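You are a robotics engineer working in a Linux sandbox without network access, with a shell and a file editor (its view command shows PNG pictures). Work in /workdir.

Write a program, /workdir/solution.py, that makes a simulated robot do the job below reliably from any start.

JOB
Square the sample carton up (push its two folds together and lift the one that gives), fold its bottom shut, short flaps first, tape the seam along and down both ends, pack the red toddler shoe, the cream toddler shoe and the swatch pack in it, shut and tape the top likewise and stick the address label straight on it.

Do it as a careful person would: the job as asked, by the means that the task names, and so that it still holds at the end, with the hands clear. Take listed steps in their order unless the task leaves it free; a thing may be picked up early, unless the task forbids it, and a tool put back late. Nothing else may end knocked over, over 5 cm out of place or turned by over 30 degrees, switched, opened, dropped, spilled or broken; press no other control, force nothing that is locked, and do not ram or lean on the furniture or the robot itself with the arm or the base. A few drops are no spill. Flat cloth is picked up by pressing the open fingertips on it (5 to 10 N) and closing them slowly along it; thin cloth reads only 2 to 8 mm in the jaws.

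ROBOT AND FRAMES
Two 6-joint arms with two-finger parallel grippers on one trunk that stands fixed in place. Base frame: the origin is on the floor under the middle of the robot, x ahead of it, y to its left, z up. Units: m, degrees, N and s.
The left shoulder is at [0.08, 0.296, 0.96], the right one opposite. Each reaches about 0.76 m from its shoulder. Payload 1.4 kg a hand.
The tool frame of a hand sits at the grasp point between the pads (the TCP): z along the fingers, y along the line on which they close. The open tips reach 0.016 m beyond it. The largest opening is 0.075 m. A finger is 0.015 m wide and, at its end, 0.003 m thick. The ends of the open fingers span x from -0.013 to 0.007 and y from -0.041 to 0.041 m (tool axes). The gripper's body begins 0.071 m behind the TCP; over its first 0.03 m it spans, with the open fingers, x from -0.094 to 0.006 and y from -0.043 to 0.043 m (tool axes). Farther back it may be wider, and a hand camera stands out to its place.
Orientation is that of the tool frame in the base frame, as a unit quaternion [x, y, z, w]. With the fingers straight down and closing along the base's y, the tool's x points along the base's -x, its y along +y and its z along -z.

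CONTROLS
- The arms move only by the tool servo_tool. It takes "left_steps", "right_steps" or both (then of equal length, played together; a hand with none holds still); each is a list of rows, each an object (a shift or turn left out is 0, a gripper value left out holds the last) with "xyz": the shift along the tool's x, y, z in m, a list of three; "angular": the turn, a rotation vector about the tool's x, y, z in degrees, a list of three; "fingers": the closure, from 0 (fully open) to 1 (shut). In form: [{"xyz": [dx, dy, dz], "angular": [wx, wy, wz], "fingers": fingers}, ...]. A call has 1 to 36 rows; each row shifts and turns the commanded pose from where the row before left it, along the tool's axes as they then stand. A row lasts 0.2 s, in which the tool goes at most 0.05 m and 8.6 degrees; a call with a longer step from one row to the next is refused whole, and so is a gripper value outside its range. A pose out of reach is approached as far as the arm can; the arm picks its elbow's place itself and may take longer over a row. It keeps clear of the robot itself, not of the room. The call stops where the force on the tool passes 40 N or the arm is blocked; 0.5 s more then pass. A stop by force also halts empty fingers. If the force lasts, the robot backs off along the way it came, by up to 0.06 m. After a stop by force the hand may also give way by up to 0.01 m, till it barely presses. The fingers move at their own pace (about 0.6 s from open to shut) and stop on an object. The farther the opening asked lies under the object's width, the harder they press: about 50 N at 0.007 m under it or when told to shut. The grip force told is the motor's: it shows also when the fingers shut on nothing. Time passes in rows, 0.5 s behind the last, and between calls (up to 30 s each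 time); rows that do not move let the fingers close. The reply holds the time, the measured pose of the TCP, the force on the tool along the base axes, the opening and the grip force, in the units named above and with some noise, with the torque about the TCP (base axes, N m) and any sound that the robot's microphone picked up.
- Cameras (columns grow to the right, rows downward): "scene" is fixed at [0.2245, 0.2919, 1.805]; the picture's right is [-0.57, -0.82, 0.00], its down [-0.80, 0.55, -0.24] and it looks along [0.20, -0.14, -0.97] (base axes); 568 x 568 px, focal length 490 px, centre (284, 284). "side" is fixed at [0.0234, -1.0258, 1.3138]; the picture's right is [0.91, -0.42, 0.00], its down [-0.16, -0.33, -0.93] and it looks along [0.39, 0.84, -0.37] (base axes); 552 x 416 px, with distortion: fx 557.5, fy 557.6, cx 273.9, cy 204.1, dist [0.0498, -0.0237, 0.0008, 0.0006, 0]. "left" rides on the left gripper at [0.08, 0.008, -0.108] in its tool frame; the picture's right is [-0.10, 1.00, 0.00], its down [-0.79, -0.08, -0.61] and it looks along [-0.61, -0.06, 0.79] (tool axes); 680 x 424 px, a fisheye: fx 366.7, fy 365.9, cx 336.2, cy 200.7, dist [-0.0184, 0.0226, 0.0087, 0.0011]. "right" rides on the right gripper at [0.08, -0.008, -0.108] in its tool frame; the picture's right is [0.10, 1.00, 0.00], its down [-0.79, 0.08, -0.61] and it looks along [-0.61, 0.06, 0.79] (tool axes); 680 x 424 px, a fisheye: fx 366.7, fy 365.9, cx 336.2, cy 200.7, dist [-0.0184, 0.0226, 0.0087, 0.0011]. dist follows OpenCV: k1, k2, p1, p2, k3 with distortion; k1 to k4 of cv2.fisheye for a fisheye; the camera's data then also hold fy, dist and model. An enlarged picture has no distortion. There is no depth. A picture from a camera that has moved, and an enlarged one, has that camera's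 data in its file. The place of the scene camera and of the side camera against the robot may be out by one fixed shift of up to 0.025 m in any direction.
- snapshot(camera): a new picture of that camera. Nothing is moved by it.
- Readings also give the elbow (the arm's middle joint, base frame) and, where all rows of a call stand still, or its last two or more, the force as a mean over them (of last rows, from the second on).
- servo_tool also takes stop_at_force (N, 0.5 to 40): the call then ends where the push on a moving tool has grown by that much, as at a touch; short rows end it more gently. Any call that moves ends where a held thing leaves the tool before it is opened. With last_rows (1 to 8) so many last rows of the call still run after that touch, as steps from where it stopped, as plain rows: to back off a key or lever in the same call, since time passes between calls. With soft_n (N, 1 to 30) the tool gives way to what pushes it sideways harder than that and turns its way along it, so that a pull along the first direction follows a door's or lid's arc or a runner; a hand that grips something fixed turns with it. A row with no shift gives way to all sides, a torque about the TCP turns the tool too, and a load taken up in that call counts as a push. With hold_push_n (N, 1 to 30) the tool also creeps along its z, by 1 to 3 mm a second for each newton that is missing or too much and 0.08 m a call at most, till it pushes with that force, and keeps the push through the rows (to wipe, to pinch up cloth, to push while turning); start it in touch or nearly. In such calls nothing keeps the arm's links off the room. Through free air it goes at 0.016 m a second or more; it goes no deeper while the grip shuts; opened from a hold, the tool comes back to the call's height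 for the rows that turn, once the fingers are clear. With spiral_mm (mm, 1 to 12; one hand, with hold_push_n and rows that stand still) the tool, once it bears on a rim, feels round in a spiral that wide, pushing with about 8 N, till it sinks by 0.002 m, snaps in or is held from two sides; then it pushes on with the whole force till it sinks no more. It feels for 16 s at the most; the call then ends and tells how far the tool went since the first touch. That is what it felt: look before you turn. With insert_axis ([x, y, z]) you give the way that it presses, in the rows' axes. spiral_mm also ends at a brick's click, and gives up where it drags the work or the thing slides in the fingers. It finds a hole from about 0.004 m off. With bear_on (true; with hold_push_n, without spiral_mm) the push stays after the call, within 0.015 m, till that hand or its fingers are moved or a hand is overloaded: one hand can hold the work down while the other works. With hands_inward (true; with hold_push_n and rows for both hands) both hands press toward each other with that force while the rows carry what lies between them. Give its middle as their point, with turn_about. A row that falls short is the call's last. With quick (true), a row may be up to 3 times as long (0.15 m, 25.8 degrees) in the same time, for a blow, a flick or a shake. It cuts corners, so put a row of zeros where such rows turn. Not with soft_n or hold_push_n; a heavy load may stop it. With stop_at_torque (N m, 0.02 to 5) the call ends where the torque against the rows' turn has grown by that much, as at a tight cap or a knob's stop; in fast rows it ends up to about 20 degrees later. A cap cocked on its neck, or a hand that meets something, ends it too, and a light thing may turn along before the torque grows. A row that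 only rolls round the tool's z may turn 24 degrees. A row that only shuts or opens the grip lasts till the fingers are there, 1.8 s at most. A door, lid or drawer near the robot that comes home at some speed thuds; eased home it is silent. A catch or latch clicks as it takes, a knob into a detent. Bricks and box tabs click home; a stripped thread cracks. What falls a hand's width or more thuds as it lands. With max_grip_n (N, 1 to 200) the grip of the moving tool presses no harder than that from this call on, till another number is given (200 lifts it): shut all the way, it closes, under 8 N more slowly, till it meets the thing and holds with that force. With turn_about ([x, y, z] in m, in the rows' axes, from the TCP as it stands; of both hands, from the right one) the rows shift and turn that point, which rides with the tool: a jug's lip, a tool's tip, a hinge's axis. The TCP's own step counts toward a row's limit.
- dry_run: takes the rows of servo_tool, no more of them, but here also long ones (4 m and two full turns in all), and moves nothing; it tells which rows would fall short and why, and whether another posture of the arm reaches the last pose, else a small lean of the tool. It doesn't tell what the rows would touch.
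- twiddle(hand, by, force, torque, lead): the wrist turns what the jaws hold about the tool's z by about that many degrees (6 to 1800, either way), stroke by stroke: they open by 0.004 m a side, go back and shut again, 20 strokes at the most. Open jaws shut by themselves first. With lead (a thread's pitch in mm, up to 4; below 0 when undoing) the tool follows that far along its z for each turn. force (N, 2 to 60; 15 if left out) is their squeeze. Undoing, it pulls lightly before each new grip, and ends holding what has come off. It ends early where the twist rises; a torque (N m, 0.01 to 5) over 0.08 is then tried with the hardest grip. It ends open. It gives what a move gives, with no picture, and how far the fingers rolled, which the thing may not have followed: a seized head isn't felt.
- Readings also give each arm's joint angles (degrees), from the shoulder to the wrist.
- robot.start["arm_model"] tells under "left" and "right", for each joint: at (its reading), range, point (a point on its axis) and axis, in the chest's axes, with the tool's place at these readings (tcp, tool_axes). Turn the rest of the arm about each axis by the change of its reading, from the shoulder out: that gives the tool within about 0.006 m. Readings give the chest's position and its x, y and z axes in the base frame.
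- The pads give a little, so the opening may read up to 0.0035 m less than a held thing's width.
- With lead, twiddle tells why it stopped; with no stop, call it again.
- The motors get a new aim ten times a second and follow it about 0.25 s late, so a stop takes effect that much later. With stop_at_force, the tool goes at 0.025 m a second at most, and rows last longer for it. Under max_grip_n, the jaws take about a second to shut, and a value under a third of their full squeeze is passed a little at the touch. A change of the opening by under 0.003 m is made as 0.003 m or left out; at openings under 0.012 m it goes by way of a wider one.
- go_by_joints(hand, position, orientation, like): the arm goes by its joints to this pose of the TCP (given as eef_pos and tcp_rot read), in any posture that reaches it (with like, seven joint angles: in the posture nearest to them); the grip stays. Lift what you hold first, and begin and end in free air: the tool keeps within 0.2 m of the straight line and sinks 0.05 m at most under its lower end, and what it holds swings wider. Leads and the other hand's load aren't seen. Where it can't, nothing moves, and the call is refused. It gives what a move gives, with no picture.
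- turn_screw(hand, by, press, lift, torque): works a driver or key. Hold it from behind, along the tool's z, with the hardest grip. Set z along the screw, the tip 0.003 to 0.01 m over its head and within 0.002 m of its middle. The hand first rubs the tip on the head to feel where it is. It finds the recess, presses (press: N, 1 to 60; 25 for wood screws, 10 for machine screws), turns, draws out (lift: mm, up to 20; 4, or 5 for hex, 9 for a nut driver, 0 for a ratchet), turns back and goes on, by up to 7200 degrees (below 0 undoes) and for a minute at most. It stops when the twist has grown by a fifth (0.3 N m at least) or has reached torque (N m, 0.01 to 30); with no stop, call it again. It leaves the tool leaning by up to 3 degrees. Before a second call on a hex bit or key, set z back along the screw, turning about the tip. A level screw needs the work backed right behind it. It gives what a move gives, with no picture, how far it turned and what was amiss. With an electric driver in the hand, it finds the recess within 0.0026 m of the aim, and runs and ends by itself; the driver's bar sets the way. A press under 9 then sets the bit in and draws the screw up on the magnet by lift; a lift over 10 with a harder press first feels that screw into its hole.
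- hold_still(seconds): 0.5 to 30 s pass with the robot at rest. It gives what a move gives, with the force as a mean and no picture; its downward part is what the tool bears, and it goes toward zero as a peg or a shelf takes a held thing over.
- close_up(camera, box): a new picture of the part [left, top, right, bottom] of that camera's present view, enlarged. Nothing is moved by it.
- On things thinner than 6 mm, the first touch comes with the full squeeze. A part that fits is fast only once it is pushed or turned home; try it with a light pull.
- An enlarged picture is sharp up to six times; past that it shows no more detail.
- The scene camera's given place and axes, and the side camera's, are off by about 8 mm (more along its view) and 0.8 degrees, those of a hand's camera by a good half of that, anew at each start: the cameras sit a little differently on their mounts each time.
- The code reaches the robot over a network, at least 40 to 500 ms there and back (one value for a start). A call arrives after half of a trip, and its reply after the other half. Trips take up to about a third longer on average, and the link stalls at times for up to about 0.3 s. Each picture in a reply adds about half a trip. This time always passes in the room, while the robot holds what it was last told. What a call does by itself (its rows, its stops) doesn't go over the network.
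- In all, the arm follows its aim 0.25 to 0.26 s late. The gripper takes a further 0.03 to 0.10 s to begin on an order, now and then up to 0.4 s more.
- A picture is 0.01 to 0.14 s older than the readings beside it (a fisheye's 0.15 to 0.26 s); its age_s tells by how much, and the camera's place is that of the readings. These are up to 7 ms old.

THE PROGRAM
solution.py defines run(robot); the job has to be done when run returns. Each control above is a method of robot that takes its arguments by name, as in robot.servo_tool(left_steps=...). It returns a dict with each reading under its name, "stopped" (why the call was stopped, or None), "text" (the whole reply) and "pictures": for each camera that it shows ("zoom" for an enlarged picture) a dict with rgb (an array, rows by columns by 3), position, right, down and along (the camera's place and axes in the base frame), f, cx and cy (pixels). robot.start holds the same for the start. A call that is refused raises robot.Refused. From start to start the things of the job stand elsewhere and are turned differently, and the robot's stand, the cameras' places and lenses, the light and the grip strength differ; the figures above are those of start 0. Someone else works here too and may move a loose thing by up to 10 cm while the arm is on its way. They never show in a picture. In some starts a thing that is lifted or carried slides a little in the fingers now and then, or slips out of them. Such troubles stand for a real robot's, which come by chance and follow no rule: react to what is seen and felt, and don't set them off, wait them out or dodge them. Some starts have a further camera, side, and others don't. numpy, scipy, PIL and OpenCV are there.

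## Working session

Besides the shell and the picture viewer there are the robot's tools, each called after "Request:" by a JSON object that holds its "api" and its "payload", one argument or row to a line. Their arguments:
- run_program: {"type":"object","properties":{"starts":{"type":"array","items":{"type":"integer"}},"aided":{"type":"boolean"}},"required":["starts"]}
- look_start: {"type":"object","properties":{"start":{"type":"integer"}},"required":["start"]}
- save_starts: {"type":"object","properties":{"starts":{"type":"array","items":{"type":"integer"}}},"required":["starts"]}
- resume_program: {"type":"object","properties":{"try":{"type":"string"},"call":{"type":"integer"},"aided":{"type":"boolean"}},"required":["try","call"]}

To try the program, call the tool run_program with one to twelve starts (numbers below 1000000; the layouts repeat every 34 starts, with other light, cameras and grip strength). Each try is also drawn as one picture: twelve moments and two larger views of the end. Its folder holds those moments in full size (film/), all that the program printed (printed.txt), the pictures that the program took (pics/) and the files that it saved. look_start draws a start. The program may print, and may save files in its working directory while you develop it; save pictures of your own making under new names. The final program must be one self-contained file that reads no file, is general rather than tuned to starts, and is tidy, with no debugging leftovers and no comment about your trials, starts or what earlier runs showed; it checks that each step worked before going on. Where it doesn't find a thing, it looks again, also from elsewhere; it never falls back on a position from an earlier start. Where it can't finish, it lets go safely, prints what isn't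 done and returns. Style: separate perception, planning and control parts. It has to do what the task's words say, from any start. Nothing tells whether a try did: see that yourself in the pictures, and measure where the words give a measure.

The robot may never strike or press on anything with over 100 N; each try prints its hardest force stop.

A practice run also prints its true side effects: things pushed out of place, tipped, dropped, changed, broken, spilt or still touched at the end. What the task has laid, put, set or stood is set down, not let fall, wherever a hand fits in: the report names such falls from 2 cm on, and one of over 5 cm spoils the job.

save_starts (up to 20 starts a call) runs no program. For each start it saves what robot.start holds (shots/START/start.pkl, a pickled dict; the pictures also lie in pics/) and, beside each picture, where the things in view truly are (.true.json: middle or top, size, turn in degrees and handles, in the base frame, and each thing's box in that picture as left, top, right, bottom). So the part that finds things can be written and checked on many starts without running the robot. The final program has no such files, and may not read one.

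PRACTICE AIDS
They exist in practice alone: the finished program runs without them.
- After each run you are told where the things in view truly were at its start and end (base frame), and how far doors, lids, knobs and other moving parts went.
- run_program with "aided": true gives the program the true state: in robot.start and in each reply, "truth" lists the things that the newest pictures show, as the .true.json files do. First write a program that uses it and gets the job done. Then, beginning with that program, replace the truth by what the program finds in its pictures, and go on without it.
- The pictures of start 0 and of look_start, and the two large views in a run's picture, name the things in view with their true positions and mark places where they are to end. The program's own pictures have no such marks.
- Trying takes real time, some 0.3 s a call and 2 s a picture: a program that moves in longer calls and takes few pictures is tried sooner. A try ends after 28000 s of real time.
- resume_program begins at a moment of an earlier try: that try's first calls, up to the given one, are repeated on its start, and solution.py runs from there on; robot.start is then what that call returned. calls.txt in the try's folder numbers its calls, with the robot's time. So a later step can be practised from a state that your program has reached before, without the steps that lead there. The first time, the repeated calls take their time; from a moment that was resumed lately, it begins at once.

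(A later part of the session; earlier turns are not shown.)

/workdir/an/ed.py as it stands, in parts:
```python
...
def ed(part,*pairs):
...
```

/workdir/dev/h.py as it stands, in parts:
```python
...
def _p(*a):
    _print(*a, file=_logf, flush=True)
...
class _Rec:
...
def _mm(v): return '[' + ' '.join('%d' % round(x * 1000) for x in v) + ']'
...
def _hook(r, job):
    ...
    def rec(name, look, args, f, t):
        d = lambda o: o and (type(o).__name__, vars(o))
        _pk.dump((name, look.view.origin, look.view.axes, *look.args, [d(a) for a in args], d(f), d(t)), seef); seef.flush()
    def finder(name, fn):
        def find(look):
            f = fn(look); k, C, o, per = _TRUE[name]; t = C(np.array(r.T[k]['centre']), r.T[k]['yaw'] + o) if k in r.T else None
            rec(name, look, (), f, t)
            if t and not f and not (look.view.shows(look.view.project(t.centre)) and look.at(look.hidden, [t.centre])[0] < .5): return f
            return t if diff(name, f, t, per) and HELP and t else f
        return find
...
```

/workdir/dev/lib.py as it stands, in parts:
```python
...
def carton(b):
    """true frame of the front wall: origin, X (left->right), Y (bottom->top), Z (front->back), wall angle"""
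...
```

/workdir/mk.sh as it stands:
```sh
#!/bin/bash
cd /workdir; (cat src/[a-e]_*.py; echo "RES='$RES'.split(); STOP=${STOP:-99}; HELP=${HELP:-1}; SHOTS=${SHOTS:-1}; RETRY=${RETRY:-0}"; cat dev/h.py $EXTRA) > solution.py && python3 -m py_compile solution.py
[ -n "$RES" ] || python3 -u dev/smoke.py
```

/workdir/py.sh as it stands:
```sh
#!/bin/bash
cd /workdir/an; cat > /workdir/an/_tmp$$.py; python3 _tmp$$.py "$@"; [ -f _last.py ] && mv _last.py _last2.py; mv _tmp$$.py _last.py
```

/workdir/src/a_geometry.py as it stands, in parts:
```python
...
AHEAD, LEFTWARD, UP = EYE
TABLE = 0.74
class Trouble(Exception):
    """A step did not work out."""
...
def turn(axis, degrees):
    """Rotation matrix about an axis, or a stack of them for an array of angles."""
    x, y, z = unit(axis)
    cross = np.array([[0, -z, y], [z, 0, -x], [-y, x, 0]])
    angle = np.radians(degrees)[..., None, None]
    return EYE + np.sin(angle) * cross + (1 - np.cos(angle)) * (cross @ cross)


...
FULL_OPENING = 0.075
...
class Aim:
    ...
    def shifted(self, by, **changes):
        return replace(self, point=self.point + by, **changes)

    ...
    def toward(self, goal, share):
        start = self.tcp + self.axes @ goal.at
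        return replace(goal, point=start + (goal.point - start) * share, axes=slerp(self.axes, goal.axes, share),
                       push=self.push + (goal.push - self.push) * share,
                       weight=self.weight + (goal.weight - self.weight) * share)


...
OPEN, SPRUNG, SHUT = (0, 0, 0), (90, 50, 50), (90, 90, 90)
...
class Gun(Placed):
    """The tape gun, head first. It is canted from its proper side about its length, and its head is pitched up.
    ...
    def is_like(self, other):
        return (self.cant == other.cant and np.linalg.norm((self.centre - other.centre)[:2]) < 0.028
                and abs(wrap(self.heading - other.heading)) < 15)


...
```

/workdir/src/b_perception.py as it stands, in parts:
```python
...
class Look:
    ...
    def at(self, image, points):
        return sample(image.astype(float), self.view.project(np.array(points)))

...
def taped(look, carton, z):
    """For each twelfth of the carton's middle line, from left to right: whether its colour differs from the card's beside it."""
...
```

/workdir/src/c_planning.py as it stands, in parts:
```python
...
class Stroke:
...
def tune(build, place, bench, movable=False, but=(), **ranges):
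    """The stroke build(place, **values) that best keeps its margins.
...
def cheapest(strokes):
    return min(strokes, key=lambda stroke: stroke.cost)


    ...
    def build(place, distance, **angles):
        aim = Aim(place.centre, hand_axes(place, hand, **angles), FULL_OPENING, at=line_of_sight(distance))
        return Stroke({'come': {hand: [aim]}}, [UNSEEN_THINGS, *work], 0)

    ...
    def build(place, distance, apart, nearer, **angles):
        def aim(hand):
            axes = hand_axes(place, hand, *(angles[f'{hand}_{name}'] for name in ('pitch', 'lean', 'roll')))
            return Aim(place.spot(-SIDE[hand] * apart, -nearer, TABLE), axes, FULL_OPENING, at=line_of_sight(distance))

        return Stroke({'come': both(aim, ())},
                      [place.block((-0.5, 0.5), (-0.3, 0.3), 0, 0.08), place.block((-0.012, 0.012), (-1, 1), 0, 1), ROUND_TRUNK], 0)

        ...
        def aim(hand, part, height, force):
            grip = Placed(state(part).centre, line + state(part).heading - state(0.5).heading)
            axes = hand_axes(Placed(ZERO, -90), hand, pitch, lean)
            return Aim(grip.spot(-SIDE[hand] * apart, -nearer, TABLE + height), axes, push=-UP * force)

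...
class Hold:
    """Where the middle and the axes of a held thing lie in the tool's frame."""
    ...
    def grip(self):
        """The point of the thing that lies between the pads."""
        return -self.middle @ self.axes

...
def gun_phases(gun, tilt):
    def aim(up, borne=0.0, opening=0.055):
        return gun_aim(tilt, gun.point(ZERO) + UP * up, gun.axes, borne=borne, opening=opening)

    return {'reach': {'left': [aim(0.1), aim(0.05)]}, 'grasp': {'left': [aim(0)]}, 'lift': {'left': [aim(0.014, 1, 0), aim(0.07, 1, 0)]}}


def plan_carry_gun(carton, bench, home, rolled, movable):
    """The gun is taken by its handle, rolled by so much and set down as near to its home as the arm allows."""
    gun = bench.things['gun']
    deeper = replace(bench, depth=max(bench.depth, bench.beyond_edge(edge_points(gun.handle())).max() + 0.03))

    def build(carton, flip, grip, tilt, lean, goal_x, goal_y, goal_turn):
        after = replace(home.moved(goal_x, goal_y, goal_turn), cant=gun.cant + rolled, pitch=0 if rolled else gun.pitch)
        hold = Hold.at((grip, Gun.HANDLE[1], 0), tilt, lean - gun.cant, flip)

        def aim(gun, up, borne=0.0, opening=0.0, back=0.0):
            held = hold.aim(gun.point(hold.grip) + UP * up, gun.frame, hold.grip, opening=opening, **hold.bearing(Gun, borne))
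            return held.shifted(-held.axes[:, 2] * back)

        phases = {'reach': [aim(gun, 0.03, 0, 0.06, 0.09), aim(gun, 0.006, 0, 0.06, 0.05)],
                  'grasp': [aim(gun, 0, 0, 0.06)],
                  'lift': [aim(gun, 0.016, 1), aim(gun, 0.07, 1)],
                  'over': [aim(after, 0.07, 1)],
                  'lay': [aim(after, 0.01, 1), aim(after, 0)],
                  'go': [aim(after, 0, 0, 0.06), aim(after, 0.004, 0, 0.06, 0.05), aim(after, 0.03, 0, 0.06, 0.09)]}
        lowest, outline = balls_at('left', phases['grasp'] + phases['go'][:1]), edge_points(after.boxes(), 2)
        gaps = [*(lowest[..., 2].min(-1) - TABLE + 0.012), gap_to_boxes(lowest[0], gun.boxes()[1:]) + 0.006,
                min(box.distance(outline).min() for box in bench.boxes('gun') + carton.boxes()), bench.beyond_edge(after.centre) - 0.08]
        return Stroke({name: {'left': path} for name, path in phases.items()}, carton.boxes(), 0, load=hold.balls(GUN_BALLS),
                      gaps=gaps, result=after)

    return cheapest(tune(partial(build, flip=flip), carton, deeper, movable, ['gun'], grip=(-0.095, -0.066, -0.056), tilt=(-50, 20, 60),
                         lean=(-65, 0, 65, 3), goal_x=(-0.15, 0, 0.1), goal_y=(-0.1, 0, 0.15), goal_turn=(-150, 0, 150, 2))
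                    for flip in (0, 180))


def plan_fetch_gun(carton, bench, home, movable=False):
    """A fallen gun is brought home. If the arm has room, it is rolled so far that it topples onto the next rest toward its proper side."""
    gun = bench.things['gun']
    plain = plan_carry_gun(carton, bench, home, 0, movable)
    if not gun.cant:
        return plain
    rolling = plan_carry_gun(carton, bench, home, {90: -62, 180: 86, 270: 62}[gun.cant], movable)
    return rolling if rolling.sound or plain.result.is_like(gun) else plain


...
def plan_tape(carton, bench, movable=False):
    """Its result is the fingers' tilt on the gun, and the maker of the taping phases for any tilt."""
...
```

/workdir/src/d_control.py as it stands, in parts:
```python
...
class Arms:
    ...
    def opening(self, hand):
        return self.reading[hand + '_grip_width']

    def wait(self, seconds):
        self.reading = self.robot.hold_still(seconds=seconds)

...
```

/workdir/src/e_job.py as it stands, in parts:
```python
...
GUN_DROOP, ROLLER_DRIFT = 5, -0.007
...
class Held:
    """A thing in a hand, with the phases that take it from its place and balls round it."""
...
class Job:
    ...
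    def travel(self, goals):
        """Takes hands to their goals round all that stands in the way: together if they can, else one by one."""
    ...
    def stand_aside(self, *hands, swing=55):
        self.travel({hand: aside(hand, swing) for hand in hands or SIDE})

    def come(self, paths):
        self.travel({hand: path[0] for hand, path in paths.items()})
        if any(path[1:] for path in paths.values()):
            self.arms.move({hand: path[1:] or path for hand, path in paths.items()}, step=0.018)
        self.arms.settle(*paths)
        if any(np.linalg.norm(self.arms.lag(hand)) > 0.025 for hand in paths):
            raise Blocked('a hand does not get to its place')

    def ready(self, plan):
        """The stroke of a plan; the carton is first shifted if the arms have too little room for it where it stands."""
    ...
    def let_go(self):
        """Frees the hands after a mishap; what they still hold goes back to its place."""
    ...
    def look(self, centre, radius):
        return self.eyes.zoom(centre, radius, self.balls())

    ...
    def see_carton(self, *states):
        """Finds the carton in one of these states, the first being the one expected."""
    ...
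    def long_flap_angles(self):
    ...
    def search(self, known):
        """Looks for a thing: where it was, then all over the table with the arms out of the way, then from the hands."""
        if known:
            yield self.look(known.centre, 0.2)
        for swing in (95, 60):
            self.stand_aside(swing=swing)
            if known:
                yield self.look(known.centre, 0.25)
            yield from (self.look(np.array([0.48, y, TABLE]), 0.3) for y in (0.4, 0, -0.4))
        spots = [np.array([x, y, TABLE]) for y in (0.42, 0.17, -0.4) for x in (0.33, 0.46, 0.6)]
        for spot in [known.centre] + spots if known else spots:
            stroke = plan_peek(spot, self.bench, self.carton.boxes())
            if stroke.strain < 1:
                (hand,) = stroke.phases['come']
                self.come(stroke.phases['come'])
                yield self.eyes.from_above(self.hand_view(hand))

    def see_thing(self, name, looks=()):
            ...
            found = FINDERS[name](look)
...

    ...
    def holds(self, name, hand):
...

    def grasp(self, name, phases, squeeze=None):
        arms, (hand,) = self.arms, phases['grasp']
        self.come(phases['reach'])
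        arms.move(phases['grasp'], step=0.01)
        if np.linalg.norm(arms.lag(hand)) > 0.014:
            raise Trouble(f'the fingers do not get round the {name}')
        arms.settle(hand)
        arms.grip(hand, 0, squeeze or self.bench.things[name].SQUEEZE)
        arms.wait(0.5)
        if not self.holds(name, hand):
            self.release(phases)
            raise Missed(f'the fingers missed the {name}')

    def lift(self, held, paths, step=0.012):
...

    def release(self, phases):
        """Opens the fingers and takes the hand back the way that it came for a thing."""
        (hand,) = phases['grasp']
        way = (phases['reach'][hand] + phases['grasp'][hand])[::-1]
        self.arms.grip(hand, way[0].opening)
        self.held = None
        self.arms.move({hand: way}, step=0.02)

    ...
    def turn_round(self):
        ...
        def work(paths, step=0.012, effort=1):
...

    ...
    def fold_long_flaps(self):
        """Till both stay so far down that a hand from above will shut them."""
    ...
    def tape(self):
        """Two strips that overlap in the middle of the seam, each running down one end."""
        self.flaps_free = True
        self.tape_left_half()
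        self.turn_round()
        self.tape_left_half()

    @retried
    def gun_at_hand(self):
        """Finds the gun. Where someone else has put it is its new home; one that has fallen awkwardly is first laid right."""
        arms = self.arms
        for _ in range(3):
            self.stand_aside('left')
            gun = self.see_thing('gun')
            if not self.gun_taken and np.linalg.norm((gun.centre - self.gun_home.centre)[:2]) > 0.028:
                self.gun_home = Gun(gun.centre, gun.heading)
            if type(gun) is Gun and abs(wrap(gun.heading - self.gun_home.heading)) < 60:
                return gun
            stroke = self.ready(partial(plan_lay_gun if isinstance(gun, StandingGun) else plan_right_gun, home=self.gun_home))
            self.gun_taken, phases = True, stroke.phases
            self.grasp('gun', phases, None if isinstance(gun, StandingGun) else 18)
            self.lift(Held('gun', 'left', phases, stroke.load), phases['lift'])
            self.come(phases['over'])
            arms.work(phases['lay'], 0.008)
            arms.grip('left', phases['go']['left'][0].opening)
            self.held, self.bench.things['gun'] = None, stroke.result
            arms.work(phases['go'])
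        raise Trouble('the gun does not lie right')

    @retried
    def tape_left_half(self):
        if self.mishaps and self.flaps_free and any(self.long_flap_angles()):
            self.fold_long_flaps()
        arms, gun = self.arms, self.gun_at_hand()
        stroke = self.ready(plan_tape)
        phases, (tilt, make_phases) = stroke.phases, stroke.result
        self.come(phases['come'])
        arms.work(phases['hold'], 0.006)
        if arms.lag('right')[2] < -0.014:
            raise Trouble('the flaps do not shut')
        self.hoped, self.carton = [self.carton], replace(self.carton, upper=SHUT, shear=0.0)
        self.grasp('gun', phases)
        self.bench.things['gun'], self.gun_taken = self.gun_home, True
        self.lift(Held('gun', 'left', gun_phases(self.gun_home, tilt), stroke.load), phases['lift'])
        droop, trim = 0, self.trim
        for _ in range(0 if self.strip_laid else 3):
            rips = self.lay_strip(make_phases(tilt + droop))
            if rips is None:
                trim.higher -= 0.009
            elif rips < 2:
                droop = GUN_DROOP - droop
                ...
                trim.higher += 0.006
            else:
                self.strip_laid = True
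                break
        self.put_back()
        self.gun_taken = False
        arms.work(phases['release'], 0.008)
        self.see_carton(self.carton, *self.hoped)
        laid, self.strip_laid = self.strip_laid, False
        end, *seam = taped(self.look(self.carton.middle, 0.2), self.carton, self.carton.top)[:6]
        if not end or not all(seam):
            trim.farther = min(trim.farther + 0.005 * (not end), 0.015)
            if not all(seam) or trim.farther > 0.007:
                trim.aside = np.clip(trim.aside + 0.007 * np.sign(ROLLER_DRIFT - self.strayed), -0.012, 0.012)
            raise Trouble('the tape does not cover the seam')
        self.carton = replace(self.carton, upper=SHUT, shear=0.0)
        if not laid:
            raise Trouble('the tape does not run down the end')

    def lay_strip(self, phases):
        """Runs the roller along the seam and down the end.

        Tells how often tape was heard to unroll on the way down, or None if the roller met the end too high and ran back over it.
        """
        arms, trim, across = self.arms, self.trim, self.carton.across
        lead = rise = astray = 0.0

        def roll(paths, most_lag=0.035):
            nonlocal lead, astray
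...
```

```bash
cd /workdir && ./py.sh <<'E'
from ed import ed
ed('c','''    def build(carton, flip, grip, tilt, lean, goal_x, goal_y, goal_turn):''','''    def build(carton, flip, grip, short, tilt, lean, goal_x, goal_y, goal_turn):''',
'''        hold = Hold.at((grip, Gun.HANDLE[1], 0), tilt, lean - gun.cant, flip)
''','''        hold = Hold.at((grip, Gun.HANDLE[1], 0) + turn(AHEAD, lean - gun.cant) @ UP * short, tilt, lean - gun.cant, flip)
''',
"'lift': [aim(gun, 0.016, 1), aim(gun, 0.07, 1)],","'lift': [aim(gun, 0.016, 1, back=3 * short), aim(gun, 0.07, 1, back=3 * short)],",
('    return cheapest(tune(partial(build, flip=flip), carton, deeper','def plan_fetch_gun'),
'''    return cheapest(tune(partial(build, flip=flip), carton, deeper, movable, ['gun'], grip=(-0.095, -0.066, -0.056),
                         short=(0, 0, 0.022 if gun.pitch else 0.01), tilt=(-50, 20, 60), lean=(-70, 0, 70, 3),
                         goal_x=(-0.15, 0, 0.1), goal_y=(-0.1, 0, 0.15), goal_turn=(-150, 0, 150, 2)) for flip in (0, 180))


''')
ed('e',('''        self.flaps_free = True
        self.tape_left_half()''','''        stroke = self.ready(plan_tape)'''),'''        self.flaps_free = True
        self.tape_left_half()
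        self.tidy_gun()
        self.turn_round()
        self.tape_left_half()
        self.tidy_gun()

    def tidy_gun(self):
        """Fetches a gun that has slipped on its way back. If that fails, the work can go on until the gun is needed again."""
        try:
            if self.gun_taken:
                self.gun_at_hand()
        except GivenUp as trouble:
            print(f'The tape gun is not back in its place: {trouble}.')
            self.let_go()

    @retried
    def gun_at_hand(self):
        """Finds the gun. Where someone else has put it is its new home; one that has fallen is first brought back."""
        arms = self.arms
        for _ in range(6):
            self.stand_aside('left')
            gun = self.see_thing('gun')
            fallen = self.gun_taken or gun.cant
            if not fallen and np.linalg.norm((gun.centre - self.gun_home.centre)[:2]) > 0.028:
                self.gun_home = gun
            stroke = fallen and not gun.is_like(self.gun_home) and self.ready(partial(plan_fetch_gun, home=self.gun_home))
            self.gun_taken = stroke and not stroke.result.is_like(gun)
            if not self.gun_taken:
                return
            phases = stroke.phases
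            self.grasp('gun', phases)
            self.lift(Held('gun', 'left', phases, stroke.load), phases['lift'])
            self.come(phases['over'])
            arms.work(phases['lay'], 0.008)
            arms.grip('left', phases['go']['left'][0].opening)
            self.held, self.bench.things['gun'] = None, stroke.result
            arms.work(phases['go'])
        raise Trouble('the gun does not lie right')

    @retried
    def tape_left_half(self):
        trim = self.trim
        if not self.strip_laid:
            if self.mishaps and self.flaps_free and any(self.long_flap_angles()):
                self.fold_long_flaps()
            self.gun_at_hand()
            self.use_gun()
        laid, self.strip_laid = self.strip_laid, False
        end, *seam = taped(self.look(self.carton.middle, 0.2), self.carton, self.carton.top)[:6]
        if not end or not all(seam):
            trim.farther = min(trim.farther + 0.005 * (not end), 0.015)
            if not all(seam) or trim.farther > 0.007:
                trim.aside = np.clip(trim.aside + 0.007 * np.sign(ROLLER_DRIFT - self.strayed), -0.012, 0.012)
            raise Trouble('the tape does not cover the seam')
        self.carton = replace(self.carton, upper=SHUT, shear=0.0)
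        if not laid:
            raise Trouble('the tape does not run down the end')

    def use_gun(self):
        """The right hand holds the flaps shut while the left takes the gun, lays a strip and puts the gun back."""
        arms = self.arms
''',
('''        laid, self.strip_laid = self.strip_laid, False
        end, *seam = taped(self.look(self.carton.middle, 0.2), self.carton, self.carton.top)[:6]
        if not end or not all(seam):
            trim.farther = min(trim.farther + 0.005 * (not end), 0.015)
            if not all(seam) or trim.farther > 0.007:
                trim.aside = np.clip(trim.aside + 0.007 * np.sign(ROLLER_DRIFT - self.strayed), -0.012, 0.012)
            raise Trouble('the tape does not cover the seam')
        self.carton = replace(self.carton, upper=SHUT, shear=0.0)
        if not laid:
            raise Trouble('the tape does not run down the end')

    def lay_strip''','(self, phases):\n        """Runs the roller'),'\n    def lay_strip',
"""        self.grasp('gun', phases)
        self.bench.things['gun'], self.gun_taken""","""        self.grasp('gun', phases, widest=0.028)
        self.bench.things['gun'], self.gun_taken""",
'def grasp(self, name, phases, squeeze=None):','def grasp(self, name, phases, widest=FULL_OPENING):',
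'squeeze or self.bench.things[name].SQUEEZE','self.bench.things[name].SQUEEZE',
'''        if not self.holds(name, hand):
            self.release(phases)''','''        if not self.holds(name, hand) or arms.opening(hand) > widest:
            self.release(phases)''',
"(self.look(np.array([0.48, y, TABLE]), 0.3) for y in (0.4, 0, -0.4))","(self.look(np.array([x, y, TABLE]), 0.3) for y in (0.42, 0.15, -0.12, -0.4) for x in (0.44, 0.68))")
ed('dev/h.py',"""            rec(name, look, (), f, t)
""","""            rec(name, look, (), f, t)
            if name == 'gun' and (f and f.cant or k in r.fresh and r.T[k]['tilt']): _p('   CANT', f and f.cant, 'true', k in r.fresh and (r.T[k]['tilt'], r.T[k]['centre'], r.T[k]['yaw'], r.T[k]['handles'][0][2]))
""")
E
sed -n '/^def taped/,/^def /p' src/b_perception.py; sed -n '/    def use_gun/,/    def lay_strip/p' src/e_job.py | tail -12
cat > dev/x_drop.py <<'E'

_steps = Job.steps
def _drop(job, k):
    arms = job.arms; rng = np.random.default_rng([k, int(job.gun_home.centre[0] * 1e5)])
    job.gun_at_hand(); s = plan_tape(job.carton, job.bench); ph = s.phases; tilt, make = s.result
    job.stand_aside('right'); job.grasp('gun', ph); job.bench.things['gun'], job.gun_taken = job.gun_home, True
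    job.lift(Held('gun', 'left', gun_phases(job.gun_home, tilt), s.load), ph['lift'])
    far = ph['go']['left'][-1].shifted(np.array([rng.uniform(0, .07), 0, -rng.uniform(0, .08)])); share = rng.uniform(0.3, 1.15)
    a = ph['lift']['left'][-1].toward(far, min(share, 1)); job.travel({'left': a})
    if k % 2: arms.grip('left', 0, 3); arms.wait(1)
    arms.grip('left', 0.05); arms.wait(1); arms.grip('left', 0); _p('   DROP share %.2f at' % share, _mm(a.tcp))
    job.let_go(); job.see_carton(job.carton); job.gun_at_hand()
Job.steps = lambda job: _steps(job)[:5] + [('drop', partial(_drop, job, k)) for k in range(6)]
E
HELP=0 SHOTS=0 RETRY=1 EXTRA=dev/x_drop.py ./mk.sh; cd an; timeout 200 python3 fake.py 3 2>&1 | tail -5
```

```text
def taped(look, carton, z):
    """For each twelfth of the carton's middle line, from left to right: whether its colour differs from the card's beside it."""
    def colour(along, offsets):
        points = [carton.spot(along + step, offset, z) for step in (-0.003, 0, 0.003) for offset in offsets]
        return np.median([look.at(look.red, points), look.at(look.yellow, points)], axis=1)

    return [np.linalg.norm(colour(along, (-0.014, -0.008, 0.008, 0.014)) - colour(along, (-0.04, -0.034, 0.034, 0.04))) > 0.05
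            for along in (np.arange(12) - 5.5) * LENGTH / 12]


def flap_angle(look, carton, outward):
                droop = GUN_DROOP - droop
            elif rips == 2:
                trim.higher += 0.006
            else:
                self.strip_laid = True
                break
        self.put_back()
        self.gun_taken = False
        arms.work(phases['release'], 0.008)
        self.see_carton(self.carton, *self.hoped)

    def lay_strip(self, phases):
smoke ok
3 cpu 45 calls 360 t 1250 
```

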